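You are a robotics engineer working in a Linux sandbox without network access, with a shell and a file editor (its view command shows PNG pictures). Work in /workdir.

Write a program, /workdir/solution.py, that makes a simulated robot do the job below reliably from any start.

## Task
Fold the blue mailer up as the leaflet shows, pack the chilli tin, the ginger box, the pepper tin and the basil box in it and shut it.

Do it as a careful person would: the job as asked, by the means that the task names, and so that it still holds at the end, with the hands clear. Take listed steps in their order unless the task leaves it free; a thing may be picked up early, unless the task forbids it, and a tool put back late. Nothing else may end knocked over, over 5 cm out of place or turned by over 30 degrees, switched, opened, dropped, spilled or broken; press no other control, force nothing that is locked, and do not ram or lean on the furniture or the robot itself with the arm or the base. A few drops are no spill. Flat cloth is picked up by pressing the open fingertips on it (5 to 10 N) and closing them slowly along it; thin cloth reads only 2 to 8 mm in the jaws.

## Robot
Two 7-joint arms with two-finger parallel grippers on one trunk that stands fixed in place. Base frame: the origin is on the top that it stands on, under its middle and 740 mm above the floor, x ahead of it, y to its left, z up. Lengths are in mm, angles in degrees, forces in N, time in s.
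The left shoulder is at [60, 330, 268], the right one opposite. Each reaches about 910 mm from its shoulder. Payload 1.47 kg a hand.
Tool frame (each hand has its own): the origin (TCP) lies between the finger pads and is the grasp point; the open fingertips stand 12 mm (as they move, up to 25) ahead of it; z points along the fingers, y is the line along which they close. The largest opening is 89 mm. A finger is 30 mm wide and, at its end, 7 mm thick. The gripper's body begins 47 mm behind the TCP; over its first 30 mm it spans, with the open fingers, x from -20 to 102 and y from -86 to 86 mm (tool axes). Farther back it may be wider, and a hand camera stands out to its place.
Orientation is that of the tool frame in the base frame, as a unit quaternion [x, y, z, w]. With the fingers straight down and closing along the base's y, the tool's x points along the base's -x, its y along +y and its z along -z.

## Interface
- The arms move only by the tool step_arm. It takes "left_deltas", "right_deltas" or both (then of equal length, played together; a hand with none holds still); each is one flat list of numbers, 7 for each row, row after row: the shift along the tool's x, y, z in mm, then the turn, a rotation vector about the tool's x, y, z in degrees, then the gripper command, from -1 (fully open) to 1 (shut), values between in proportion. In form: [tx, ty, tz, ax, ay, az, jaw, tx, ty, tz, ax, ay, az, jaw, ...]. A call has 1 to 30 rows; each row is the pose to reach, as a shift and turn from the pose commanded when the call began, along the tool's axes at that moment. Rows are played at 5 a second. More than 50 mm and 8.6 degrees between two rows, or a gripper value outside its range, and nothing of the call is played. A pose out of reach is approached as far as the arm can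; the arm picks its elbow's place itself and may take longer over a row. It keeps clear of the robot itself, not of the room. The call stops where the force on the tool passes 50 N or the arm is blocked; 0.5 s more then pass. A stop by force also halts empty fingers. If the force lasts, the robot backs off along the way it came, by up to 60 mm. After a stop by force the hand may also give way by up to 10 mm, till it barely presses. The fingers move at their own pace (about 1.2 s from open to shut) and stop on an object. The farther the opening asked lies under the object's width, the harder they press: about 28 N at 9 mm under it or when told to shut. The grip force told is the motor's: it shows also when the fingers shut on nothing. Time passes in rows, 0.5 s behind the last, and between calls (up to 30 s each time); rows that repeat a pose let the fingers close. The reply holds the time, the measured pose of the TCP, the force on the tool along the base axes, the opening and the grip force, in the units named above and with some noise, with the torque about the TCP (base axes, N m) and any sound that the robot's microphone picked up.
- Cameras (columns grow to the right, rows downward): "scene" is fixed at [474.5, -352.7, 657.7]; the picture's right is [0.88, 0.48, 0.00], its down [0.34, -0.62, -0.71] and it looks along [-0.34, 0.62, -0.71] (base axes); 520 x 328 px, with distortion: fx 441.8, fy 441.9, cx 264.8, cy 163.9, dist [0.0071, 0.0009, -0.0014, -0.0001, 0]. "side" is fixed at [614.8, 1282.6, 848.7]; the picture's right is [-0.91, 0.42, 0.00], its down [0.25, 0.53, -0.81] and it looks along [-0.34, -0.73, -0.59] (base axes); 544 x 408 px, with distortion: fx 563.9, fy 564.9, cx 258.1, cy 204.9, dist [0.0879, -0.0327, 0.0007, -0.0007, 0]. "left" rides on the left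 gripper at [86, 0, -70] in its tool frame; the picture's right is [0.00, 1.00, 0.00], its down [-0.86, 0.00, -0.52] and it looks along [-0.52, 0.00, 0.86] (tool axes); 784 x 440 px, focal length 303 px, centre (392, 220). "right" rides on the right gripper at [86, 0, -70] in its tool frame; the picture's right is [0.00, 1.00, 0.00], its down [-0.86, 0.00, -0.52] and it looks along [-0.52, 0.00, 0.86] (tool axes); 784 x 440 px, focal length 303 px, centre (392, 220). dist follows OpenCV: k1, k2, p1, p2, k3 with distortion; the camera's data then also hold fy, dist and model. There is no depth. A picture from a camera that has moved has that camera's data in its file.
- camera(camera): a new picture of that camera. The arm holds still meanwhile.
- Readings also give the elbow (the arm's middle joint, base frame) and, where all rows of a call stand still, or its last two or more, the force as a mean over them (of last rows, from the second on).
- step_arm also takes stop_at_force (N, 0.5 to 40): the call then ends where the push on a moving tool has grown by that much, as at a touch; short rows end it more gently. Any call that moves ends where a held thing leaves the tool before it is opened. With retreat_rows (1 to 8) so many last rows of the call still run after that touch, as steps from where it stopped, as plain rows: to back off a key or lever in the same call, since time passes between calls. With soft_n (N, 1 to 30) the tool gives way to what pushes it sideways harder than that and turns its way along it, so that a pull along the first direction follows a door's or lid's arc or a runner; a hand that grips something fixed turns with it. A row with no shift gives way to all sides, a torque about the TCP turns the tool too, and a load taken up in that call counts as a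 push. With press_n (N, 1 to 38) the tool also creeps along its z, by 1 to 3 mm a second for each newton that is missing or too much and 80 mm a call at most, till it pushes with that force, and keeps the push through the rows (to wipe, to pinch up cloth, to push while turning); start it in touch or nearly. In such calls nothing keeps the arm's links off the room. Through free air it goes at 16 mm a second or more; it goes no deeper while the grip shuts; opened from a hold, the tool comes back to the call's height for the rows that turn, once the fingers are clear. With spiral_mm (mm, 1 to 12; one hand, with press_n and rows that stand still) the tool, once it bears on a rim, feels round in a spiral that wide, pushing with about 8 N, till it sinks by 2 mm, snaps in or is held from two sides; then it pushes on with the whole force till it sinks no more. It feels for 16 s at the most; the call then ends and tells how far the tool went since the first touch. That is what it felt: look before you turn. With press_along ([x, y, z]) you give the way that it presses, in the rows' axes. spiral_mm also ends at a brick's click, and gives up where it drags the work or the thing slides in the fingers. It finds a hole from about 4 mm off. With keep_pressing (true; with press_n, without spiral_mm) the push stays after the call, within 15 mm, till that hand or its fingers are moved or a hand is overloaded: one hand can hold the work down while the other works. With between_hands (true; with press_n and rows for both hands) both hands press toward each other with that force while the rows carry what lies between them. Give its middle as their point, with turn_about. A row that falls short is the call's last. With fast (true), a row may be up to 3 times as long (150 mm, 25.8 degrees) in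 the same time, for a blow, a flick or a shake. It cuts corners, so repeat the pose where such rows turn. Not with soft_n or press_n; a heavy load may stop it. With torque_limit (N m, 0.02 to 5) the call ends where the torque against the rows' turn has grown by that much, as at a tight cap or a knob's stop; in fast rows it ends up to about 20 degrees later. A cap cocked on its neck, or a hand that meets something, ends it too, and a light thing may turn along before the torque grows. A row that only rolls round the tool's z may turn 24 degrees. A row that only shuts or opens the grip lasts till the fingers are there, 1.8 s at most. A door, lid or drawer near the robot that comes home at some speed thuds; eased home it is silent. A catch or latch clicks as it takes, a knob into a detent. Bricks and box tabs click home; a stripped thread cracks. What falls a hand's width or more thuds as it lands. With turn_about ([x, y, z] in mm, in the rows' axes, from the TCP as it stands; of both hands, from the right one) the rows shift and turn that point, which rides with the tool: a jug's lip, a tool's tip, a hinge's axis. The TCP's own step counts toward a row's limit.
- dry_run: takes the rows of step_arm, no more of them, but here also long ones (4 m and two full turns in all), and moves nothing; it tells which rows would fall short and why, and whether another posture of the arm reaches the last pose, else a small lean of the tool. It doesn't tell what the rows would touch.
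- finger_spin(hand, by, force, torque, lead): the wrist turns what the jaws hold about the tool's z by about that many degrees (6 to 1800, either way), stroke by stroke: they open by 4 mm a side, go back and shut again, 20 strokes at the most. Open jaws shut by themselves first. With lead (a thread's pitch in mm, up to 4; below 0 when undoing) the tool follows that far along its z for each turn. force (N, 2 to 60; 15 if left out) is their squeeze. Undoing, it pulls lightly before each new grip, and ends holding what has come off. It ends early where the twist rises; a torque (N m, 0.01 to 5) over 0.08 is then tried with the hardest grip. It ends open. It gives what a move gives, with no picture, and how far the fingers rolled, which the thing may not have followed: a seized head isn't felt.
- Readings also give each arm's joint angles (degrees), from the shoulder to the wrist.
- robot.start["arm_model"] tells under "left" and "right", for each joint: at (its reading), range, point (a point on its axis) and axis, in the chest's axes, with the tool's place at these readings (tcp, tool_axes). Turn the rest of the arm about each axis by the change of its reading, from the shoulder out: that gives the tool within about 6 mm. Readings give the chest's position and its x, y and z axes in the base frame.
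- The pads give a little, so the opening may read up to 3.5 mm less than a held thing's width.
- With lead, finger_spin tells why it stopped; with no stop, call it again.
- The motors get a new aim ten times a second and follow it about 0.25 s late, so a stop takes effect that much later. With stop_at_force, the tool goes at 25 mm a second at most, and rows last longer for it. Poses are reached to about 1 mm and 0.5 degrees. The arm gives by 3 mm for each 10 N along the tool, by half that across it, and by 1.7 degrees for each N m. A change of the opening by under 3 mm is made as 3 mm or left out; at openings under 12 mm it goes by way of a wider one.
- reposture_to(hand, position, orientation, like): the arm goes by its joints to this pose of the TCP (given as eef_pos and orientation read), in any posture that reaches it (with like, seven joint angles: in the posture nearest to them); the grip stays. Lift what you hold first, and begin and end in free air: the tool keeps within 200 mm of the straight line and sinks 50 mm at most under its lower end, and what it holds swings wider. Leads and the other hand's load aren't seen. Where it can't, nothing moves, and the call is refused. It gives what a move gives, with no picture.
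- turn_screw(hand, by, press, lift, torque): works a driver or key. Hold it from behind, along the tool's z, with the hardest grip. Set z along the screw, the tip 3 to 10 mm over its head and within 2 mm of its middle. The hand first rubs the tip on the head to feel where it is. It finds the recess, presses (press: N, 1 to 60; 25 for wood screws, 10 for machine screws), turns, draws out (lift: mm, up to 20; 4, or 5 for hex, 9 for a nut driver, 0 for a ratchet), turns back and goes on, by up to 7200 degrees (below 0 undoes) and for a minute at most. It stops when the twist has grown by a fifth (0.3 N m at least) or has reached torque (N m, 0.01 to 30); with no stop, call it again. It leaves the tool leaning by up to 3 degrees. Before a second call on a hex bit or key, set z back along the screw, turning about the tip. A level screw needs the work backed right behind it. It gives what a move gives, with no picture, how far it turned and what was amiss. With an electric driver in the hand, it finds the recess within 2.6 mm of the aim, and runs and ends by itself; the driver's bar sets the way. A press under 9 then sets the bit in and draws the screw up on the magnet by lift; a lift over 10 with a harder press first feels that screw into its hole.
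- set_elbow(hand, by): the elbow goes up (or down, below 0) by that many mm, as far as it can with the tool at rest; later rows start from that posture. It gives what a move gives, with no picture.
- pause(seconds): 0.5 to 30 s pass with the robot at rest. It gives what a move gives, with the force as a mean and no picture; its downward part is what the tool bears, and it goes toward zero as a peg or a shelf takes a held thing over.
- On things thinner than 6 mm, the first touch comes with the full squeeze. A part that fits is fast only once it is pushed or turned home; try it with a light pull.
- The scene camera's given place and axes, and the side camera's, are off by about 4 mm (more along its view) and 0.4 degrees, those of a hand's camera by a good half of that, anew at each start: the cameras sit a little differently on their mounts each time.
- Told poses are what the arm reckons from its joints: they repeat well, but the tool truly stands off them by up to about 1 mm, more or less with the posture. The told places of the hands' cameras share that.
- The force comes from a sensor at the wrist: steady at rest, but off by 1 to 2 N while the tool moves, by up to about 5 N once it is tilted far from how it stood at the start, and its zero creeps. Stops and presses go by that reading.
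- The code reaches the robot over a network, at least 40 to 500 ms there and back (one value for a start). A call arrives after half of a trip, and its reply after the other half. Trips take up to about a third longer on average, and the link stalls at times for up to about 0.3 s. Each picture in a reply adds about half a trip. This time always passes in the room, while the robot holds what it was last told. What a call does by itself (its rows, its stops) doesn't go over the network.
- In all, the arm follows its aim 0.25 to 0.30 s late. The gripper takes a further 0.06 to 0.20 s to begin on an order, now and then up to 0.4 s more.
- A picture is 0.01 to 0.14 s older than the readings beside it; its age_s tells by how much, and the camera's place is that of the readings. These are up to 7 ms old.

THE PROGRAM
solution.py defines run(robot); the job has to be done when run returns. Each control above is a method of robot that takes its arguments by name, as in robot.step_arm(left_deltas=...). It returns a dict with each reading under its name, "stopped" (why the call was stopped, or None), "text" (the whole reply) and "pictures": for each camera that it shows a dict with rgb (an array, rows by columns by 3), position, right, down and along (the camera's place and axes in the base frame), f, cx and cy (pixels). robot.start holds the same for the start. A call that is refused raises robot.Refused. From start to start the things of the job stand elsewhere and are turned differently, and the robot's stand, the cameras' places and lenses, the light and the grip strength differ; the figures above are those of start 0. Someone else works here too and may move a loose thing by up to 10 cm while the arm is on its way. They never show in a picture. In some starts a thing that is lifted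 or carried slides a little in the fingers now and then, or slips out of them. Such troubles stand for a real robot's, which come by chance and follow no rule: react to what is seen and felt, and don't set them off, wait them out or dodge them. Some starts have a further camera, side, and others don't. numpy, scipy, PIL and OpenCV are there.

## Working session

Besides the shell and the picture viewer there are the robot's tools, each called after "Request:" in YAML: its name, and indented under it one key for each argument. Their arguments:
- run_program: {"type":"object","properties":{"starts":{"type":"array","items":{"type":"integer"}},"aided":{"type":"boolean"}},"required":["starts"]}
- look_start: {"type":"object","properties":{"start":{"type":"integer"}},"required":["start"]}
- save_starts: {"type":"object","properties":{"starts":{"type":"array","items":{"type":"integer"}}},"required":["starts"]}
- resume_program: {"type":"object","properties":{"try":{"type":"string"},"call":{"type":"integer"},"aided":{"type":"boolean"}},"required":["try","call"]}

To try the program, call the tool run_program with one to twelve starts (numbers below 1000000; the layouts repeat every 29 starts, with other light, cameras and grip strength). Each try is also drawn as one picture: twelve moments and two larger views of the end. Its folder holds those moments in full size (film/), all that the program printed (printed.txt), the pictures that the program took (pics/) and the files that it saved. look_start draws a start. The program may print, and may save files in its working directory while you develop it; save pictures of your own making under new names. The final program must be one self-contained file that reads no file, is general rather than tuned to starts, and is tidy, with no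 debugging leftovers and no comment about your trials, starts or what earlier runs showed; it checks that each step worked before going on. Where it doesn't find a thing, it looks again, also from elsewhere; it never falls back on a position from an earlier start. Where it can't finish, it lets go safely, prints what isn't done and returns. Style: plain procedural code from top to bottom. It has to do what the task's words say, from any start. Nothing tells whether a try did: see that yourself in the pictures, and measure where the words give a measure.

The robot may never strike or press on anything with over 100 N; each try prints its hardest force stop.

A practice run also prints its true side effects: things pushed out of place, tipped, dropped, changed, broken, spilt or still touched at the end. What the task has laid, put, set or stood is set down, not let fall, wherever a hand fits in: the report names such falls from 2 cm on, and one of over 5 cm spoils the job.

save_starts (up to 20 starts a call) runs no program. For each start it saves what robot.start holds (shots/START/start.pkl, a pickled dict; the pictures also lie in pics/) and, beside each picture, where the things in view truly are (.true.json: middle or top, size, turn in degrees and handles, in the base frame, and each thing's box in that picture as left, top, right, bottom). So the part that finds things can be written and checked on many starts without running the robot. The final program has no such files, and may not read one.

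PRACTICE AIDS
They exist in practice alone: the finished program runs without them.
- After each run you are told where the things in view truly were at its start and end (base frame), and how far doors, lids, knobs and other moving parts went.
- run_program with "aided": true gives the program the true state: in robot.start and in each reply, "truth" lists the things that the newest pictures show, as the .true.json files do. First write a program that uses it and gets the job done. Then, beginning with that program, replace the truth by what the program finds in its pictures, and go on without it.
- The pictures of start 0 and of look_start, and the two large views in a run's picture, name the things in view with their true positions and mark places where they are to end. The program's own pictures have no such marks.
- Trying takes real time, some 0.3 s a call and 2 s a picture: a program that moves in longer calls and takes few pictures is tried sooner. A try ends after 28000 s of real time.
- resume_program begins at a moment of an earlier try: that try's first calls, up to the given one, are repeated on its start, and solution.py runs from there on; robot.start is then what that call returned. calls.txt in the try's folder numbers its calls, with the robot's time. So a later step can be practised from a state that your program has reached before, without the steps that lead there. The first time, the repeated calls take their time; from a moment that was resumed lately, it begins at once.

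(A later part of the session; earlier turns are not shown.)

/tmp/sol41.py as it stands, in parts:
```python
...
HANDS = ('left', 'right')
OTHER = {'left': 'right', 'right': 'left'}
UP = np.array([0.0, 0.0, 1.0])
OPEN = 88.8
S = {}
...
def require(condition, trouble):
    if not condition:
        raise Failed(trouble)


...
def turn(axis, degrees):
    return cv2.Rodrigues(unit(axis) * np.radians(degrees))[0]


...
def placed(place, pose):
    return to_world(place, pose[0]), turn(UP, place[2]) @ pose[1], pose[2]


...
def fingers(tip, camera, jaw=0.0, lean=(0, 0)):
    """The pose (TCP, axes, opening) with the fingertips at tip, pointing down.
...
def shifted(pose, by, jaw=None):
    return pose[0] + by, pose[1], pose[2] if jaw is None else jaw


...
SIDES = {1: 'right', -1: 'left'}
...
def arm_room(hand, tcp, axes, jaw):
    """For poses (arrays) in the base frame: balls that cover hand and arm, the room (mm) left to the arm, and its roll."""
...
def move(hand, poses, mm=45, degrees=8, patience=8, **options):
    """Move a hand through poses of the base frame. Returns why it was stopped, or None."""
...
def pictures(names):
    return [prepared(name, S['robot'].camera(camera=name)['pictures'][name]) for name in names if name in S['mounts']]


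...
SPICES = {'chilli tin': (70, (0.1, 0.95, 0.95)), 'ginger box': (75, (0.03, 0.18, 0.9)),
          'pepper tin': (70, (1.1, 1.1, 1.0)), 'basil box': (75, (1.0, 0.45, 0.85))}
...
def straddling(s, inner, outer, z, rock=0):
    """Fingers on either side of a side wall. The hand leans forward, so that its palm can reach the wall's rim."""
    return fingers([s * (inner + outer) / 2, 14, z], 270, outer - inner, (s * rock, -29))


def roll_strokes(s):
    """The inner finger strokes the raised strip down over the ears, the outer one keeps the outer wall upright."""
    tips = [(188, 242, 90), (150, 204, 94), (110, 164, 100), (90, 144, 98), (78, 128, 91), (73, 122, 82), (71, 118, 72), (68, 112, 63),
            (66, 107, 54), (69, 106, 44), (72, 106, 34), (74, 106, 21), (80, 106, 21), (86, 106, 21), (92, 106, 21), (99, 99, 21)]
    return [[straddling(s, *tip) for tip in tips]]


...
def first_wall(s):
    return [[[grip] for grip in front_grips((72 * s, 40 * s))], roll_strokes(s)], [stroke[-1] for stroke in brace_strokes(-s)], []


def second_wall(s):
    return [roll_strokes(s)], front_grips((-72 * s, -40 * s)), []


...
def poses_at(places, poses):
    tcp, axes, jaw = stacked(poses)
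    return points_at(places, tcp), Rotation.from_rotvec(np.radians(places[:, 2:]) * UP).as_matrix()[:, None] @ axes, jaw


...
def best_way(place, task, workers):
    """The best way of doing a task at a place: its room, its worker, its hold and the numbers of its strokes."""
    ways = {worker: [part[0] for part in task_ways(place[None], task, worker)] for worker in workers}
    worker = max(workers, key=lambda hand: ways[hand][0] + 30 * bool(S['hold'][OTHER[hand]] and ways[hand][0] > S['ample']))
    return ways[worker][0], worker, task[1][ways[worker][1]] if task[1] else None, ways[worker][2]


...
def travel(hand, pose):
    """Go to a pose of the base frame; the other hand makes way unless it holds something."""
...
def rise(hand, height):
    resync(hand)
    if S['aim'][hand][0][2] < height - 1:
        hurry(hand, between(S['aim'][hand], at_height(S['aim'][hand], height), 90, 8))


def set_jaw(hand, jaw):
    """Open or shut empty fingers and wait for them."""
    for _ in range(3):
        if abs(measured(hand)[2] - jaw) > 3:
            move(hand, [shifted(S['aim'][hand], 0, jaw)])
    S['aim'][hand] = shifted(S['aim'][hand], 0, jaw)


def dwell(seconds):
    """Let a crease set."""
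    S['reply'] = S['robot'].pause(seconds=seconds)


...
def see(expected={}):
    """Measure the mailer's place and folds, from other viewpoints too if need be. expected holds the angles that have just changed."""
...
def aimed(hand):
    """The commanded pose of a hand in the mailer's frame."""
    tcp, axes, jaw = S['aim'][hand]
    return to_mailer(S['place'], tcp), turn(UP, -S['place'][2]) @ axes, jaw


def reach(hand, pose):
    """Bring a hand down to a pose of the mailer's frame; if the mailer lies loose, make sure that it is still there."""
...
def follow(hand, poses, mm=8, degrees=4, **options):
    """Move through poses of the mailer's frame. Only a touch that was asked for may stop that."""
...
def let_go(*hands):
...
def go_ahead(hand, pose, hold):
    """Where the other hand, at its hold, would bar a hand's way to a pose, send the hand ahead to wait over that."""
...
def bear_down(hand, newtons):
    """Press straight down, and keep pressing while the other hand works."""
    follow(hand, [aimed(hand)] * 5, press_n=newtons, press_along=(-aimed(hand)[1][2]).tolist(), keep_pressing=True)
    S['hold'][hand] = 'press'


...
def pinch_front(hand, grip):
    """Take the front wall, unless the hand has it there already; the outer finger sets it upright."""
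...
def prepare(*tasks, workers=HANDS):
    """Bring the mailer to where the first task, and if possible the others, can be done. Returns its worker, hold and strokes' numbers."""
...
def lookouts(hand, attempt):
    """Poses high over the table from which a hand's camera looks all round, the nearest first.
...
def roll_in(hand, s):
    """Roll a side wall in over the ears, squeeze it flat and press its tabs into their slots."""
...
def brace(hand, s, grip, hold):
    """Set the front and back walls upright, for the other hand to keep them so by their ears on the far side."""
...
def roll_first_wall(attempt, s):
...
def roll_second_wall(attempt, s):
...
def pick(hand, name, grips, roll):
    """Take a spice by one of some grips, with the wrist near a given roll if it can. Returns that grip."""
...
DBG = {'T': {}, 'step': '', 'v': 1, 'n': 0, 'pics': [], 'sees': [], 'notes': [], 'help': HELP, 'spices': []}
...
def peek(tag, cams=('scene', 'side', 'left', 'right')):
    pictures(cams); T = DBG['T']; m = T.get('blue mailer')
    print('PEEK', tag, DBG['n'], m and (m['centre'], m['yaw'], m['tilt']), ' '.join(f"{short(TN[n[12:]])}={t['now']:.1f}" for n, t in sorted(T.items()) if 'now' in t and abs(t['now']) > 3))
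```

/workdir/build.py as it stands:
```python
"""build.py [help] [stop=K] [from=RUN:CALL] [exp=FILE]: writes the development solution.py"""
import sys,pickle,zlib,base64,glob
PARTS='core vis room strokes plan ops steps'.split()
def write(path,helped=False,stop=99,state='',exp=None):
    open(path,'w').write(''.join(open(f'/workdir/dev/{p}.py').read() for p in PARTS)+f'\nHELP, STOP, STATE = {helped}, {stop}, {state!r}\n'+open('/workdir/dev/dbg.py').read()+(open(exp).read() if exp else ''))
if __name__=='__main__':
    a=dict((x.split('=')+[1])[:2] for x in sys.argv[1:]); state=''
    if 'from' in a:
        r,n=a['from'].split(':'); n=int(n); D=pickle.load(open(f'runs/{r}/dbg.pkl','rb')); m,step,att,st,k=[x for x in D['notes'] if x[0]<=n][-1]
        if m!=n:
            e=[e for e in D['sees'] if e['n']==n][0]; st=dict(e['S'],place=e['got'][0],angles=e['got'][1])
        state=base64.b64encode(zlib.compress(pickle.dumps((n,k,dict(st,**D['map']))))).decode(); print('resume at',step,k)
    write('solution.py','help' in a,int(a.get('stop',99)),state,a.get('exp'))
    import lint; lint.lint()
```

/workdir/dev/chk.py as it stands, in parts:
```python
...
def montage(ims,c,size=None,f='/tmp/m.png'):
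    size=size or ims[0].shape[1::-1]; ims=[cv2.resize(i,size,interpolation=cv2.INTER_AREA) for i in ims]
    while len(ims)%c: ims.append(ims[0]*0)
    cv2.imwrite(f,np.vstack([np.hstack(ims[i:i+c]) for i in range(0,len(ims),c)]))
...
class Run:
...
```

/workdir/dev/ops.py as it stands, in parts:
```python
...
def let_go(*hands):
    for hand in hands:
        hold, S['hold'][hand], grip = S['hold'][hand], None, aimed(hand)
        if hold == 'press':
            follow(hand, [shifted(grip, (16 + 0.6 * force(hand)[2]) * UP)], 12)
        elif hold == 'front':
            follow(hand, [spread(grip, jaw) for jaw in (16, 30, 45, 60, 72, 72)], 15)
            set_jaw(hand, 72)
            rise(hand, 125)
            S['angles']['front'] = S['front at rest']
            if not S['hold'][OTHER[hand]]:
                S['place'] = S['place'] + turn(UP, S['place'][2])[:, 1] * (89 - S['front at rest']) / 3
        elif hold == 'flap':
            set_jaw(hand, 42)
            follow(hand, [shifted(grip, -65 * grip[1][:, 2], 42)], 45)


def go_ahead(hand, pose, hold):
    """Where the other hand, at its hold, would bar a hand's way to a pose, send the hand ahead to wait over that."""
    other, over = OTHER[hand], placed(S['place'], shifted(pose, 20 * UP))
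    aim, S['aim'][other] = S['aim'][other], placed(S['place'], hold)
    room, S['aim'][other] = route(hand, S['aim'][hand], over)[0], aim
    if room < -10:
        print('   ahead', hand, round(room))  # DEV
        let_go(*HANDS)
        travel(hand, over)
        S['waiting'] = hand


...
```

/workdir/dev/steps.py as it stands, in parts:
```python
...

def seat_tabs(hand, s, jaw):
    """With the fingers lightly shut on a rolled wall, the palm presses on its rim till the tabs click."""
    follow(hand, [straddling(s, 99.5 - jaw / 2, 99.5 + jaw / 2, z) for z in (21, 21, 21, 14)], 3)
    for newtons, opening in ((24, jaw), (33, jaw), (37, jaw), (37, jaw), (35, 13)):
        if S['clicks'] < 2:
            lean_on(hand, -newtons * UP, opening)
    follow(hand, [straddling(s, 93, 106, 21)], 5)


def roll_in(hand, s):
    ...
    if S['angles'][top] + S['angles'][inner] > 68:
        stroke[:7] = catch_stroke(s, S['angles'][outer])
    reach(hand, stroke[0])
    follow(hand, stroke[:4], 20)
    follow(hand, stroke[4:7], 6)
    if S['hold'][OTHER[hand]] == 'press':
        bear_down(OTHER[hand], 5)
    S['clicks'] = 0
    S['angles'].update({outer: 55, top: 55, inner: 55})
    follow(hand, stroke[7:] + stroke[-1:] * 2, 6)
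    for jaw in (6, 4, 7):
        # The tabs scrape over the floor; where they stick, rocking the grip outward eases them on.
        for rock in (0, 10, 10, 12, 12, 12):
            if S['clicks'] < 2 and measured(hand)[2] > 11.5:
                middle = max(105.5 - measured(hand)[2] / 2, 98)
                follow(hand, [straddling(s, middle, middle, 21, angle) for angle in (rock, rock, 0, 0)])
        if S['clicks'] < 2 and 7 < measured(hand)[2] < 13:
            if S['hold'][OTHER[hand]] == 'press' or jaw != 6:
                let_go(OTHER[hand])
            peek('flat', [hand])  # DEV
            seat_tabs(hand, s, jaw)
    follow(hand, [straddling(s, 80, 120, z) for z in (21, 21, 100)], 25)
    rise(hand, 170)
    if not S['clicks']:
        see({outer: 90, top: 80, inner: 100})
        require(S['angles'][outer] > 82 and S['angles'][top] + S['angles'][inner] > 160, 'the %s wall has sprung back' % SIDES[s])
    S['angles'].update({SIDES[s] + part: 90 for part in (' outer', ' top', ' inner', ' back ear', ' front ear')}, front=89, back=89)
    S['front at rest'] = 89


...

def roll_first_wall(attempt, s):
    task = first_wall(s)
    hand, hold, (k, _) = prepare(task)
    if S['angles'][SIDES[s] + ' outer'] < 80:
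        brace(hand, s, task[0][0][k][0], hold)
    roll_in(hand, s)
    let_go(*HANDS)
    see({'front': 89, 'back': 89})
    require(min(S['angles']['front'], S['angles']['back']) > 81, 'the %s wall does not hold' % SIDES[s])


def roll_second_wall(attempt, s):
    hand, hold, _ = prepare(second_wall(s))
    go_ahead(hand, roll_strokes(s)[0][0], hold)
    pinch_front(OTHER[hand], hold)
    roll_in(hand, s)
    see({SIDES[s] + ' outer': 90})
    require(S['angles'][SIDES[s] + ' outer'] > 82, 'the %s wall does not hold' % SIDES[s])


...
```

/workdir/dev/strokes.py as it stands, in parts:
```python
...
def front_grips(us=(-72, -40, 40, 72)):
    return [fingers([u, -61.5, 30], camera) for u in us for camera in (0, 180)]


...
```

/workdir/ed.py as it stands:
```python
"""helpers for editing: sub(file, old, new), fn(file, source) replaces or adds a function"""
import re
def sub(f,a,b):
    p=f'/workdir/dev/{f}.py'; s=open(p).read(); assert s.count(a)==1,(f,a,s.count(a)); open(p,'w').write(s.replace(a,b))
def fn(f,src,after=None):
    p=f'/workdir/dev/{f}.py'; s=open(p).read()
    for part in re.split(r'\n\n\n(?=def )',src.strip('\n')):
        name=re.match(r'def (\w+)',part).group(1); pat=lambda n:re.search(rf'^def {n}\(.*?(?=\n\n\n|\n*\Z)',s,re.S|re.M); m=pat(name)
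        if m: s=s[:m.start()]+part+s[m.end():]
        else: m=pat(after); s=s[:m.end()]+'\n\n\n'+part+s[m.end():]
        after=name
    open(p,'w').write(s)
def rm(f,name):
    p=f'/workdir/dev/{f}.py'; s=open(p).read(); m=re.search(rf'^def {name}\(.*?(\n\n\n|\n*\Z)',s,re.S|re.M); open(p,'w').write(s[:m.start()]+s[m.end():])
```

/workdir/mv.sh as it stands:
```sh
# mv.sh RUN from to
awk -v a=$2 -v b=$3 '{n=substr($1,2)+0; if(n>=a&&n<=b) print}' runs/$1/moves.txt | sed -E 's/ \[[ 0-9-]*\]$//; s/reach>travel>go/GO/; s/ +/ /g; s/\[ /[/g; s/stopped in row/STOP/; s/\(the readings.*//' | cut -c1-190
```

View /tmp/m.png

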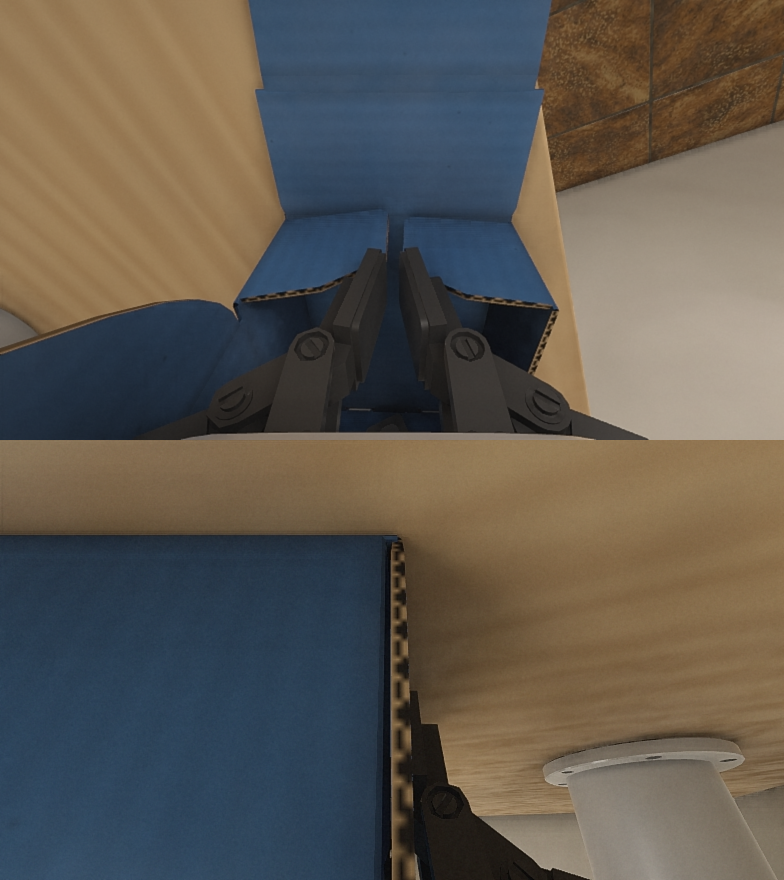

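```bash
cd /workdir && export OMP_NUM_THREADS=1 OPENBLAS_NUM_THREADS=1; cat > dev/x1.py <<'E'

def main():
    hand, s = 'right', -1
    peek('before')
    S['aim']['left'] = shifted(S['aim']['left'], 0, 29)
    bear_down('left', 16)
    peek('spread')
    (stroke,) = roll_strokes(s)
    reach(hand, stroke[0]); follow(hand, stroke[:4], 20); follow(hand, stroke[4:7], 6)
    bear_down(OTHER[hand], 5)
    peek('light')
    S['clicks'] = 0
    follow(hand, stroke[7:] + stroke[-1:] * 2, 6)
    peek('flat')
    jaw = 6
    follow(hand, [straddling(s, 99.5 - jaw / 2, 99.5 + jaw / 2, z) for z in (21, 21, 21)], 3)
    for z in (18, 15, 12, 9, 6, 4):
        follow(hand, [straddling(s, 99.5 - jaw / 2, 99.5 + jaw / 2, z)], 3)
        peek('z%d' % z, ['scene', 'side'])
        if S['clicks'] > 1: break
E
python build.py from=069_start16:308 exp=dev/x1.py
```

```text
resume at roll_first_wall 8
lint ok; unused: []
```

Request:
resume_program:
  try: "069_start16"
  call: 308
  aided: true

```text
start 16: the program ran to its end; ended at 487 s after 44 calls; force stops 0; side effects: parcel left side is still touched; parcel left roll is still touched; parcel left inner is still touched; parcel right front ear is still touched; parcel right back ear is still touched; picture: runs/073_start16/film.png
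truly, at the start (base frame, mm): blue mailer middle [286.0, 195.0, 2.0], turned 115.0 degrees; chilli tin middle [30.0, 615.0, 15.0], turned -89.0 degrees; blue mailer inside top [282.0, 194.0, 3.0], turned 115.0 degrees; ginger box middle [110.0, 616.0, 15.0], turned -89.0 degrees; pepper tin middle [190.0, 618.0, 15.0], turned -89.0 degrees; basil box middle [270.0, 620.0, 15.0], turned -89.0 degrees; blue mailer left inner wall middle [373.0, 11.0, 2.0], turned to 0.0 degrees (shut 90.0, open 0.0); blue mailer left front ear middle [423.0, 120.0, 2.0], turned to -0.0 degrees (shut 90.0, open 0.0); blue mailer left wall top middle [359.0, 42.0, 2.0], turned to 0.0 degrees (shut 90.0, open 0.0); blue mailer left outer wall middle [344.0, 73.0, 2.0], turned to 0.0 degrees (shut 90.0, open 0.0); white parts tray middle [150.0, 617.0, 6.0], turned -89.0 degrees; green napkin middle [203.0, 836.0, 18.0], its own corners [[233.0, 820.0, 1.0], [243.0, 941.0, 10.0], [107.0, 831.0, 51.0], [133.0, 759.0, 1.0]], 30% lying open; blue checked towel middle [-77.0, 843.0, 16.0], its own corners [[58.0, 832.0, 1.0], [13.0, 906.0, 5.0], [-216.0, 831.0, 3.0], [-114.0, 706.0, 1.0]], 30% lying open; blue mailer left back ear middle [258.0, 41.0, 2.0], turned to 0.0 degrees (shut 90.0, open 0.0); blue mailer front wall middle [369.0, 235.0, 2.0], turned to 0.0 degrees (shut 90.0, open 0.0); blue mailer back wall middle [202.0, 155.0, 2.0], turned to -0.0 degrees (shut 90.0, open 0.0)
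truly, at the end (base frame, mm): blue mailer middle [303.0, -117.0, 2.0], turned 67.0 degrees; chilli tin middle [30.0, 615.0, 15.0], turned -89.0 degrees; blue mailer inside top [299.0, -115.0, 3.0], turned 67.0 degrees; ginger box middle [110.0, 616.0, 15.0], turned -89.0 degrees; pepper tin middle [190.0, 618.0, 15.0], turned -89.0 degrees; basil box middle [270.0, 620.0, 15.0], turned -89.0 degrees; blue mailer left inner wall middle [266.0, -206.0, 36.0], turned to 109.3 degrees (shut 90.0, open 0.0); blue mailer left outer wall middle [263.0, -212.0, 33.0], turned to 89.9 degrees (shut 90.0, open 0.0); blue mailer left wall top middle [264.0, -209.0, 66.0], turned to 70.8 degrees (shut 90.0, open 0.0); blue mailer left front ear middle [295.0, -222.0, 31.0], turned to 89.6 degrees (shut 90.0, open 0.0); blue mailer left back ear middle [232.0, -196.0, 32.0], turned to 89.6 degrees (shut 90.0, open 0.0); blue mailer right back ear middle [311.0, -7.0, 32.0], turned to 80.8 degrees (shut 90.0, open 0.0); blue mailer right front ear middle [373.0, -36.0, 31.0], turned to 86.0 degrees (shut 90.0, open 0.0); blue mailer right outer wall middle [355.0, 8.0, 2.0], turned to 0.0 degrees (shut 90.0, open 0.0); blue mailer right lid wing middle [287.0, 15.0, 125.0], turned to 0.0 degrees (shut 90.0, open 0.0); blue mailer right wall top middle [369.0, 40.0, 2.0], turned to -0.0 degrees (shut 90.0, open 0.0)
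truly, parts that move: blue mailer left inner wall turns from 90 (shut) to 0 (open) degrees: 0 at the start, 0 to 111.2 on the way, 109.3 at the end; blue mailer left front ear turns from 90 (shut) to 0 (open) degrees: -0 at the start, -0 to 89.8 on the way, 89.6 at the end; blue mailer left wall top turns from 90 (shut) to 0 (open) degrees: 0 at the start, 0 to 70.8 on the way, 70.8 at the end; blue mailer left outer wall turns from 90 (shut) to 0 (open) degrees: 0 at the start, 0 to 90.3 on the way, 89.9 at the end; blue mailer left back ear turns from 90 (shut) to 0 (open) degrees: 0 at the start, 0 to 89.9 on the way, 89.6 at the end; blue mailer front wall turns from 90 (shut) to 0 (open) degrees: 0 at the start, 0 to 92.2 on the way, 92.2 at the end; blue mailer back wall turns from 90 (shut) to 0 (open) degrees: -0 at the start, -0 to 92.2 on the way, 92.2 at the end; blue mailer right front ear turns from 90 (shut) to 0 (open) degrees: 86.4 at the start, 85.7 to 86.4 on the way, 86 at the end
```

```bash
cd /workdir; grep PEEK runs/073_start16/log.txt | cut -c1-170; sh mv.sh 073_start16 309 360 | cut -c1-130
```

```text
PEEK before 313 ([303.0, -118.0, 2.0], 67.0, 0) back=92.2 front=92.2 lfe=88.2 rbe=81.5 rfe=86.4
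PEEK spread 318 ([303.0, -118.0, 2.0], 67.0, 0) back=92.1 front=92.2 lfe=88.2 li=17.5 rbe=81.5 rfe=86.4
PEEK light 328 ([302.0, -118.0, 2.0], 67.0, 0) lbe=89.9 lfe=89.8 li=39.7 lo=90.3 lt=55.6 rbe=80.6 rfe=85.7
PEEK flat 333 ([303.0, -117.0, 2.0], 67.0, 0) lbe=89.6 lfe=89.6 li=111.0 lo=90.0 lt=69.0 rbe=80.8 rfe=85.9
PEEK z18 337 ([303.0, -117.0, 2.0], 67.0, 0) lbe=89.6 lfe=89.6 li=111.2 lo=90.0 lt=68.8 rbe=80.8 rfe=85.9
PEEK z15 340 ([303.0, -117.0, 2.0], 67.0, 0) lbe=89.6 lfe=89.6 li=111.2 lo=90.0 lt=68.8 rbe=80.8 rfe=85.9
PEEK z12 343 ([303.0, -117.0, 2.0], 67.0, 0) lbe=89.6 lfe=89.6 li=111.1 lo=90.0 lt=68.9 rbe=80.8 rfe=85.9
PEEK z9 346 ([303.0, -117.0, 2.0], 67.0, 0) lbe=89.6 lfe=89.6 li=110.6 lo=90.0 lt=69.4 rbe=80.8 rfe=86.0
PEEK z6 349 ([303.0, -117.0, 2.0], 67.0, 0) lbe=89.6 lfe=89.6 li=109.9 lo=90.0 lt=70.1 rbe=80.8 rfe=86.0
PEEK z4 352 ([303.0, -117.0, 2.0], 67.0, 0) lbe=89.6 lfe=89.6 li=109.3 lo=89.9 lt=70.8 rbe=80.8 rfe=86.0
 #314 t=462 l bear_down tip [100.3 -0.9 44.3] F [0.4 -1.8 12.2] oF [0.5 -0.2 0.2] op 31.2 
 #319 t=464 r GO tip [-70.5 -89.3 151. ] F [0.3 -0.3 -0.1] oF [1.4 -1.8 14.9] op 72.0 
 #320 t=468 r GO>swing tip [-215. 12.4 153.5] F [0.1 -0.8 -0.2] oF [1.7 -1.7 16.1] op 72.0 
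 #321 t=469 r GO tip [-215.1 14.1 90. ] F [0.1 -0.8 -0.2] oF [1.4 -1.5 16. ] op 54.0 
 #322 t=471 r tip [-117.1 14.1 98. ] F [-1.4 -0.7 0.3] oF [1.5 -1.4 15.8] op 53.6 
 #323 t=473 r tip [-93.7 13.8 73.6] F [-0.7 -0.2 3.3] oF [1.7 -1. 16.4] op 47.6 
 #324 t=474 l bear_down tip [100.9 1.2 41.8] F [0.5 -0.9 6.5] oF [-0.3 -2.3 2.4] op 30.4 
 #329 t=479 r tip [-100. 14.6 21.2] F [-3.3 -0.5 4.2] oF [1.4 -0.5 5.9] op 9.2 g28 
 #334 t=481 r tip [-100.1 14.6 21.2] F [0. -1.3 0.3] oF [1.4 -0.4 5.9] op 9.2 g10 
 #335 t=482 r tip [-100. 14.5 21.1] F [-3.2 2.8 11.4] oF [1.2 -0.6 5.8] op 9.2 g9 
 #338 t=483 r tip [-100. 14.3 19.1] F [-1.5 3.7 14.6] oF [1.2 -0.5 5.8] op 9.2 g10 
 #341 t=484 r tip [-100. 13.6 17.8] F [-4.2 5.6 23.3] oF [1.3 -0.5 5.8] op 9.2 g10 
 #344 t=485 r tip [-100. 13. 17.] F [-4.8 5.6 27.2] oF [1.2 -0.6 5.7] op 9.2 g10 
 #347 t=486 r tip [-99.9 12.2 15.7] F [-6.4 8.9 37.3] oF [1.3 -0.5 5.8] op 9.6 g10 
 #350 t=487 r tip [-100. 11.4 15. ] F [-7.1 11.5 42.7] oF [1.3 -0.6 5.7] op 9.6 g10 
```

```bash
cd /workdir && export OMP_NUM_THREADS=1 OPENBLAS_NUM_THREADS=1; grep -n "def front_grips" -A10 dev/strokes.py; grep -n "def first_wall" -A8 dev/strokes.py; cat > dev/x1.py <<'E'

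def main():
    hand, s = 'right', -1
    (stroke,) = roll_strokes(s)
    reach(hand, stroke[0]); follow(hand, stroke[:4], 20); follow(hand, stroke[4:7], 6)
    bear_down(OTHER[hand], 5)
    S['clicks'] = 0
    follow(hand, stroke[7:] + stroke[-1:] * 2, 6)
    S['angles'].update({'left outer': 90, 'left top': 70, 'left inner': 110})
    room, _, grip, _ = best_way(S['place'], ([[stroke[-1:]]], front_grips((-72 * s, -40 * s)), []), [hand])
    print('PEEK room', room, grip[0])
    S['waiting'] = hand
    pinch_front(OTHER[hand], grip)
    peek('flat')
    jaw = 6
    follow(hand, [straddling(s, 99.5 - jaw / 2, 99.5 + jaw / 2, z) for z in (21, 21, 21)], 3)
    for z in (18, 15, 12, 9, 6, 4):
        follow(hand, [straddling(s, 99.5 - jaw / 2, 99.5 + jaw / 2, z)], 3)
        peek('z%d' % z)
        if S['clicks'] > 1: break
E
python build.py from=069_start16:308 exp=dev/x1.py
```

```text
15:def front_grips(us=(-72, -40, 40, 72)):
16-    return [fingers([u, -61.5, 30], camera) for u in us for camera in (0, 180)]
17-
18-
19-def spread(grip, jaw):
20-    """A grip on the front wall, opened outward: the inner finger stays near the wall's foot."""
21-    return shifted(grip, [0, min(0, 8 - jaw / 2), tip_length(jaw) - tip_length(0)], jaw)
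22-
23-
24-def raising(crease, way, length, camera, angles, below=18, leans=0):
25-    """Poses in which the fingers' narrow side carries the free edge of a panel round its crease; the hand may lean outward."""
193:def first_wall(s):
194-    return [[[grip] for grip in front_grips((72 * s, 40 * s))], roll_strokes(s)], [stroke[-1] for stroke in brace_strokes(-s)], []
195-
196-
197-def second_wall(s):
198-    return [roll_strokes(s)], front_grips((-72 * s, -40 * s)), []
199-
200-
201-def packing():
resume at roll_first_wall 8
lint ok; unused: []
```

Request:
resume_program:
  try: "069_start16"
  call: 308
  aided: true

```text
start 16: the program ran to its end; ended at 487 s after 48 calls; force stops 0; side effects: parcel front is still touched; parcel left side is still touched; parcel left roll is still touched; parcel left inner is still touched; picture: runs/074_start16/film.png
truly, at the start (base frame, mm): blue mailer middle [286.0, 195.0, 2.0], turned 115.0 degrees; chilli tin middle [30.0, 615.0, 15.0], turned -89.0 degrees; blue mailer inside top [282.0, 194.0, 3.0], turned 115.0 degrees; ginger box middle [110.0, 616.0, 15.0], turned -89.0 degrees; pepper tin middle [190.0, 618.0, 15.0], turned -89.0 degrees; basil box middle [270.0, 620.0, 15.0], turned -89.0 degrees; blue mailer left inner wall middle [373.0, 11.0, 2.0], turned to 0.0 degrees (shut 90.0, open 0.0); blue mailer left front ear middle [423.0, 120.0, 2.0], turned to -0.0 degrees (shut 90.0, open 0.0); blue mailer left wall top middle [359.0, 42.0, 2.0], turned to 0.0 degrees (shut 90.0, open 0.0); blue mailer left outer wall middle [344.0, 73.0, 2.0], turned to 0.0 degrees (shut 90.0, open 0.0); white parts tray middle [150.0, 617.0, 6.0], turned -89.0 degrees; green napkin middle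 [203.0, 836.0, 18.0], its own corners [[233.0, 820.0, 1.0], [243.0, 941.0, 10.0], [107.0, 831.0, 51.0], [133.0, 759.0, 1.0]], 30% lying open; blue checked towel middle [-77.0, 843.0, 16.0], its own corners [[58.0, 832.0, 1.0], [13.0, 906.0, 5.0], [-216.0, 831.0, 3.0], [-114.0, 706.0, 1.0]], 30% lying open; blue mailer left back ear middle [258.0, 41.0, 2.0], turned to 0.0 degrees (shut 90.0, open 0.0); blue mailer front wall middle [369.0, 235.0, 2.0], turned to 0.0 degrees (shut 90.0, open 0.0); blue mailer back wall middle [202.0, 155.0, 2.0], turned to -0.0 degrees (shut 90.0, open 0.0)
truly, at the end (base frame, mm): blue mailer middle [303.0, -115.0, 2.0], turned 67.0 degrees; chilli tin middle [30.0, 615.0, 15.0], turned -89.0 degrees; blue mailer inside top [299.0, -113.0, 3.0], turned 67.0 degrees; ginger box middle [110.0, 616.0, 15.0], turned -89.0 degrees; pepper tin middle [190.0, 618.0, 15.0], turned -89.0 degrees; basil box middle [270.0, 620.0, 15.0], turned -89.0 degrees; blue mailer left inner wall middle [265.0, -204.0, 35.0], turned to 100.3 degrees (shut 90.0, open 0.0); blue mailer left outer wall middle [263.0, -210.0, 33.0], turned to 90.1 degrees (shut 90.0, open 0.0); blue mailer left wall top middle [264.0, -207.0, 65.0], turned to 80.1 degrees (shut 90.0, open 0.0); blue mailer left front ear middle [295.0, -220.0, 32.0], turned to 89.7 degrees (shut 90.0, open 0.0); blue mailer right front ear middle [375.0, -34.0, 32.0], turned to 85.1 degrees (shut 90.0, open 0.0); blue mailer front wall middle [360.0, -139.0, 33.0], turned to 90.0 degrees (shut 90.0, open 0.0); blue mailer right outer wall middle [356.0, 9.0, 2.0], turned to 0.2 degrees (shut 90.0, open 0.0); blue mailer right back ear middle [311.0, -5.0, 33.0], turned to 80.5 degrees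 (shut 90.0, open 0.0); blue mailer left lid wing middle [194.0, -194.0, 125.0], turned to -1.3 degrees (shut 90.0, open 0.0); blue mailer back wall middle [245.0, -90.0, 33.0], turned to 87.3 degrees (shut 90.0, open 0.0)
truly, parts that move: blue mailer left inner wall turns from 90 (shut) to 0 (open) degrees: 0 at the start, 0 to 111.6 on the way, 100.3 at the end; blue mailer left front ear turns from 90 (shut) to 0 (open) degrees: -0 at the start, -0 to 89.8 on the way, 89.7 at the end; blue mailer left wall top turns from 90 (shut) to 0 (open) degrees: 0 at the start, 0 to 80.1 on the way, 80.1 at the end; blue mailer left outer wall turns from 90 (shut) to 0 (open) degrees: 0 at the start, 0 to 90.3 on the way, 90.1 at the end; blue mailer left back ear turns from 90 (shut) to 0 (open) degrees: 0 at the start, 0 to 89.6 on the way, 89.6 at the end; blue mailer front wall turns from 90 (shut) to 0 (open) degrees: 0 at the start, 0 to 92.2 on the way, 90 at the end; blue mailer back wall turns from 90 (shut) to 0 (open) degrees: -0 at the start, -0 to 92.2 on the way, 87.3 at the end; blue mailer right front ear turns from 90 (shut) to 0 (open) degrees: 86.4 at the start, 85.1 to 87.9 on the way, 85.1 at the end
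```

```bash
cd /workdir; cut -c1-170 runs/074_start16/log.txt; sh mv.sh 074_start16 315 380 | cut -c1-130
```

```text
PEEK room 20.731906155568744 [ 72.  -61.5  55. ]
## 322 see0 t=472 [ 303.  -113.9  427.1] [-0.   2.1  0.1] s0.3 484/528    
## 331 see1 t=480 [ 302.8 -114.   427.1] [-0.2  2.   0.1] s0.4 402/442    back=95/90
PEEK flat 335 ([303.0, -116.0, 2.0], 67.0, 0) back=89.9 front=90.3 lbe=89.6 lfe=89.6 li=111.6 lo=90.1 lt=68.4 rbe=80.5 rfe=85.1
PEEK z18 341 ([303.0, -115.0, 2.0], 67.0, 0) back=89.2 front=90.0 lfe=89.8 li=111.6 lo=90.3 lt=68.3 rbe=80.5 rfe=85.1
PEEK z15 346 ([303.0, -115.0, 2.0], 67.0, 0) back=89.1 front=90.0 lfe=89.8 li=111.6 lo=90.3 lt=68.4 rbe=80.5 rfe=85.1
PEEK z12 351 ([303.0, -115.0, 2.0], 67.0, 0) back=88.7 front=90.0 lfe=89.7 li=104.2 lo=90.1 lt=76.0 rbe=80.5 rfe=85.1
  #352 t=487 r  tip [-100.3   13.1   16. ] F [-7.2  4.1 25.2] oF [ 1.7 -0.4  5. ] op 9.6 g10  ['heard: click, click']
PEEK z9 356 ([303.0, -115.0, 2.0], 67.0, 0) back=87.3 front=90.0 lfe=89.7 li=100.3 lo=90.1 lt=80.1 rbe=80.5 rfe=85.1
end 356 487.0 1
 #315 t=466 l bear_down tip [101. 1.3 44. ] F [0.2 -1.1 5.2] oF [0.4 -2.4 2. ] op 21.2 
 #316 t=470 r tip [-99.1 14.6 20.5] F [0. -0.6 -0.2] oF [1.2 -0.5 5.7] op 9.2 g27 
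 #317 t=471 l pinch_front>let_go tip [102.2 3.2 61.3] F [0.7 -0.6 -0.4] oF [-0.3 -0.5 -0.2] op 20.0 
 #318 t=472 l pinch_front>GO tip [72.1 -69.8 80.8] F [0.3 -0.5 -0.1] oF [-0. -0.8 -0.3] op 32.0 
 #323 t=474 l pinch_front>GO tip [71.9 -69.1 80.9] F [0.8 -0.3 -0.4] oF [0. -0.9 -0.3] op 32.0 
 #324 t=476 l pinch_front tip [72. -69.3 30.8] F [0.6 -0.3 -0.2] oF [0.2 -0.9 -0.2] op 32.0 
 #325 t=479 l pinch_front tip [71.4 -62.1 30.9] F [0.5 -0.2 1.4] oF [0.1 -0.9 1. ] op 2.8 g26 
 #326 t=480 l pinch_front>squeeze tip [71.5 -62.2 30.9] F [0.3 -1.6 2. ] oF [-0. -0.8 -0.3] op 2.8 g25 
 #327 t=480 l pinch_front tip [71.5 -62.3 30.9] F [0.9 -0.1 4.7] oF [0. -0.6 -0.4] op 2.8 g25 
 #336 t=482 r tip [-100.5 14.2 20.6] F [-3.2 -0.9 0.6] oF [1.6 -0.2 4.9] op 9.2 g10 
 #337 t=483 r tip [-100.4 14.2 20.5] F [-4.2 1.2 10.7] oF [2. -0. 5.1] op 9.6 g10 
 #342 t=484 r tip [-100.4 14.2 19.3] F [-5.1 1.8 14.2] oF [1.6 -0.2 4.8] op 9.6 g10 
 #347 t=486 r tip [-100.4 13.7 17.6] F [-5.8 4. 19.7] oF [1.8 -0.1 5.1] op 9.6 g11 
 #352 t=487 r tip [-100.3 13.1 16. ] F [-7.2 4.1 25.2] oF [1.7 -0.4 5. ] op 9.6 g10 ['heard: click, click']
```

```bash
cd /workdir && export OMP_NUM_THREADS=1 OPENBLAS_NUM_THREADS=1; python - <<'E'
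from ed import *
sub('steps',"""    S['clicks'] = 0
    S['angles'].update({outer: 55""","""    S['angles'].update({outer: 55""")
sub('steps',"""            if S['hold'][OTHER[hand]] == 'press' or jaw != 6:
                let_go(OTHER[hand])
            peek('flat', [hand])  # DEV
""","""            S['angles'].update({outer: 90, top: 70, inner: 110})
            if jaw == 7:
                let_go(OTHER[hand])
            elif S['hold'][OTHER[hand]] != 'front':
                square_front(hand, s)
""")
sub('steps',"""    if not S['clicks']:
        see({outer: 90, top: 80, inner: 100})
        require(S['angles'][outer] > 82 and S['angles'][top] + S['angles'][inner] > 160, 'the %s wall has sprung back' % SIDES[s])
    S['angles'].update({SIDES[s] + part: 90 for part in (' outer', ' top', ' inner', ' back ear', ' front ear')}, front=89, back=89)
    S['front at rest'] = 89
""","""

def check_wall(s):
    require(S['clicks'], 'the tabs of the %s wall have not clicked home' % SIDES[s])
    S['angles'].update({SIDES[s] + part: 90 for part in (' outer', ' top', ' inner', ' back ear', ' front ear')}, front=89, back=89)
    S['front at rest'] = 89
    see({'front': 89, 'back': 89, SIDES[s] + ' outer': 90})
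    require(min(S['angles'][name] for name in ('front', 'back', SIDES[s] + ' outer')) > 80, 'the %s wall does not hold' % SIDES[s])
    S['clicks'] = 0
""")
sub('steps',"def seat_tabs(",'''def square_front(hand, s):
    """While a hand keeps a rolled wall flat, the other one holds the front wall upright: leaning in, that would prop up the rim."""
    room, _, grip, _ = best_way(S['place'], ([[[aimed(hand)]]],) + second_wall(s)[1:], [hand])
    let_go(OTHER[hand])
    if room > -8:
        S['hold'][hand] = 'wall'
        pinch_front(OTHER[hand], grip)
        S['hold'][hand] = None


def seat_tabs(''')
fn('steps','''def roll_first_wall(attempt, s):
    if not S['clicks']:
        task = first_wall(s)
        hand, hold, (k, _) = prepare(task)
        if S['angles'][SIDES[s] + ' outer'] < 80:
            brace(hand, s, task[0][0][k][0], hold)
        let_go(hand)
        roll_in(hand, s)
    check_wall(s)
''')
fn('steps','''def roll_second_wall(attempt, s):
    if not S['clicks']:
        hand, hold, _ = prepare(second_wall(s))
        go_ahead(hand, roll_strokes(s)[0][0], hold)
        pinch_front(OTHER[hand], hold)
        roll_in(hand, s)
    check_wall(s)
''')
sub('ops',"elif hold == 'flap':","elif hold in ('flap', 'wall'):")
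sub('ops',"""        let_go(*HANDS)
        wide = 28""","""        let_go(*[each for each in HANDS if S['hold'][each] != 'wall'])
        wide = 28""")
E
cat > dev/x2.py <<'E'

def main():
    let_go(*HANDS); rise('left', 170); hand = 'left'; spots = {}
    for k, name in enumerate(SPICES):
        L = SPICES[name][0]
        grip = pick(hand, name, [fingers([0, 0, 11], 270, L, (0, -24))], 0)
        T = turn([1, 0, 0], -90); stood = T @ (grip[0] - [0, 0, 11]) + [0, 0, 25], T @ grip[1], L - 14
        places = np.array([[x, 130 + 120 * k, yaw] for x in (240, 280, 320) for yaw in range(0, 360, 15)], float)
        room = arm_room(hand, *poses_at(places, [stood, shifted(stood, 80 * UP)]))[1].min(1); place = spots[name] = places[room.argmax()]
        print('PEEK', name, place, room.max())
        travel(hand, placed(place, shifted(stood, 70 * UP)))
        move(hand, [placed(place, shifted(stood, 12 * UP))], 15); move(hand, [placed(place, shifted(stood, -4 * UP))], 3, stop_at_force=4)
        S['hold'][hand] = None; set_jaw(hand, OPEN); rise(hand, 170)
    def shots(tag):
        DBG[tag] = len(DBG['pics'])
        for name, place in spots.items():
            travel(hand, placed(place + [15, -10, 0], fingers([0, 0, 90], 270, OPEN, (0, -9)))); set_jaw(hand, OPEN); pictures([hand])
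        for pose in lookouts(hand, 0):
            travel(hand, pose); dwell(.5); pictures([hand])
        pictures(['scene', 'side']); DBG[tag + ' truth'] = {n: t for n, t in DBG['T'].items() if n in SPICES}
        print('PEEK', [(n, t['centre'], t['yaw'], t['tilt']) for n, t in DBG[tag + ' truth'].items()])
    shots('side')
    for name, place in spots.items():
        travel(hand, placed(place, fingers([0, -45, 70], 270))); set_jaw(hand, 0.0)
        move(hand, [placed(place, fingers(p, 270)) for p in ([0, -45, 42], [0, 15, 42], [0, 15, 80])], 15)
    shots('down')
E
python build.py from=069_start16:308 exp=dev/x2.py
```

```text
resume at roll_first_wall 8
lint ok; unused: ['peek']
```

Request:
resume_program:
  try: "069_start16"
  call: 308
  aided: true

```text
start 16: the program ran to its end; ended at 635 s after 131 calls; force stops 1, the hardest at 50 N; side effects: basil box was let fall 4 cm into its place; picture: runs/075_start16/film.png
truly, at the start (base frame, mm): blue mailer middle [286.0, 195.0, 2.0], turned 115.0 degrees; chilli tin middle [30.0, 615.0, 15.0], turned -89.0 degrees; blue mailer inside top [282.0, 194.0, 3.0], turned 115.0 degrees; ginger box middle [110.0, 616.0, 15.0], turned -89.0 degrees; pepper tin middle [190.0, 618.0, 15.0], turned -89.0 degrees; basil box middle [270.0, 620.0, 15.0], turned -89.0 degrees; blue mailer left inner wall middle [373.0, 11.0, 2.0], turned to 0.0 degrees (shut 90.0, open 0.0); blue mailer left front ear middle [423.0, 120.0, 2.0], turned to -0.0 degrees (shut 90.0, open 0.0); blue mailer left wall top middle [359.0, 42.0, 2.0], turned to 0.0 degrees (shut 90.0, open 0.0); blue mailer left outer wall middle [344.0, 73.0, 2.0], turned to 0.0 degrees (shut 90.0, open 0.0); white parts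 tray middle [150.0, 617.0, 6.0], turned -89.0 degrees; green napkin middle [203.0, 836.0, 18.0], its own corners [[233.0, 820.0, 1.0], [243.0, 941.0, 10.0], [107.0, 831.0, 51.0], [133.0, 759.0, 1.0]], 30% lying open; blue checked towel middle [-77.0, 843.0, 16.0], its own corners [[58.0, 832.0, 1.0], [13.0, 906.0, 5.0], [-216.0, 831.0, 3.0], [-114.0, 706.0, 1.0]], 30% lying open; blue mailer left back ear middle [258.0, 41.0, 2.0], turned to 0.0 degrees (shut 90.0, open 0.0); blue mailer front wall middle [369.0, 235.0, 2.0], turned to 0.0 degrees (shut 90.0, open 0.0); blue mailer back wall middle [202.0, 155.0, 2.0], turned to -0.0 degrees (shut 90.0, open 0.0)
truly, at the end (base frame, mm): blue mailer middle [302.0, -118.0, 2.0], turned 67.0 degrees; chilli tin middle [327.0, 154.0, 11.0], turned 164.0 degrees; blue mailer inside top [298.0, -116.0, 3.0], turned 67.0 degrees; ginger box middle [320.0, 285.0, 11.0], turned -180.0 degrees; pepper tin middle [295.0, 396.0, 24.0], turned -155.0 degrees; basil box middle [335.0, 454.0, 11.0], turned 15.0 degrees; blue mailer left front ear middle [300.0, -228.0, 36.0], turned to 85.0 degrees (shut 90.0, open 0.0); blue mailer front wall middle [364.0, -144.0, 32.0], turned to 79.1 degrees (shut 90.0, open 0.0); blue mailer left inner wall middle [242.0, -261.0, 82.0], turned to 17.5 degrees (shut 90.0, open 0.0); blue mailer left wall top middle [244.0, -257.0, 48.0], turned to 21.8 degrees (shut 90.0, open 0.0); blue mailer left outer wall middle [253.0, -234.0, 23.0], turned to 43.7 degrees (shut 90.0, open 0.0); blue mailer left back ear middle [222.0, -198.0, 38.0], turned to 80.1 degrees (shut 90.0, open 0.0); blue mailer left lid wing middle [171.0, -188.0, 121.0], turned to 0.2 degrees (shut 90.0, open 0.0);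 blue mailer lid middle [216.0, -82.0, 120.0], turned to -1.2 degrees (shut 90.0, open 0.0); blue mailer back wall middle [238.0, -91.0, 32.0], turned to 75.5 degrees (shut 90.0, open 0.0); blue mailer right front ear middle [379.0, -39.0, 36.0], turned to 84.6 degrees (shut 90.0, open 0.0)
truly, parts that move: blue mailer left inner wall turns from 90 (shut) to 0 (open) degrees: 0 at the start, 0 to 17.5 on the way, 17.5 at the end; blue mailer left front ear turns from 90 (shut) to 0 (open) degrees: -0 at the start, -0 to 88.2 on the way, 85 at the end; blue mailer left wall top turns from 90 (shut) to 0 (open) degrees: 0 at the start, 0 to 21.8 on the way, 21.8 at the end; blue mailer left outer wall turns from 90 (shut) to 0 (open) degrees: 0 at the start, 0 to 43.7 on the way, 43.7 at the end; blue mailer left back ear turns from 90 (shut) to 0 (open) degrees: 0 at the start, 0 to 80.1 on the way, 80.1 at the end; blue mailer front wall turns from 90 (shut) to 0 (open) degrees: 0 at the start, 0 to 92.2 on the way, 79.1 at the end; blue mailer back wall turns from 90 (shut) to 0 (open) degrees: -0 at the start, -0 to 92.2 on the way, 75.5 at the end; blue mailer right front ear turns from 90 (shut) to 0 (open) degrees: 86.4 at the start, 84.6 to 86.4 on the way, 84.6 at the end
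```

```bash
cd /workdir; grep -v "^##" runs/075_start16/log.txt | cut -c1-270 | head -20
```

```text
PEEK chilli tin [320. 130. 345.] 26.236588721522708
PEEK ginger box [320. 250.   0.] 21.89113660468999
   refused left it found no way there; nothing moved [ 267.9  -13.7 -165.7   -1.2   -0.   -76.3] [-65.2, -9.1, 2.9, 154.0, -25.3, 51.5, -38.8]
PEEK pepper tin [320. 370.  30.] 21.113612928245146
   refused left it found no way there; nothing moved [ 257.4   12.5 -165.1   -1.    -0.6  -72.5] [-55.1, 0.8, 10.9, 142.3, -18.0, 57.3, -26.8]
PEEK basil box [320. 490. 195.] 24.576436843932896
  #372 t=550 l  tip [569.5 214.8  49.6] F [ 0.4 -0.3  0.1] oF [ 0.6 -0.4  0.4] op 73.2 g28 stopped in row 4 (left hand): the force on the tool passed its limit at 50 N (the readings are from after the stop) 
PEEK [('chilli tin', [319.0, 129.0, 25.0], 166.0, 90), ('ginger box', [320.0, 250.0, 24.0], -180.0, 90), ('pepper tin', [324.0, 345.0, 24.0], -155.0, 88), ('basil box', [335.0, 454.0, 11.0], 15.0, 180)]
PEEK [('chilli tin', [327.0, 154.0, 11.0], 164.0, 180), ('ginger box', [320.0, 285.0, 11.0], -180.0, 180), ('pepper tin', [295.0, 396.0, 24.0], -155.0, 88), ('basil box', [335.0, 454.0, 11.0], 15.0, 180)]
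end 439 635.0 3
```

```bash
cd /workdir && export OMP_NUM_THREADS=1 OPENBLAS_NUM_THREADS=1; python - <<'E'
exec(open('dev/chk.py').read())
R=Run('075_start16'); a,b=R.D['side'],R.D['down']
montage([cv2.imread(R.files[k]) for k in (a+1,a+2,b+1,b+3,a+5,b+6)],2,(520,292))
E
```

```text
(no output)
```

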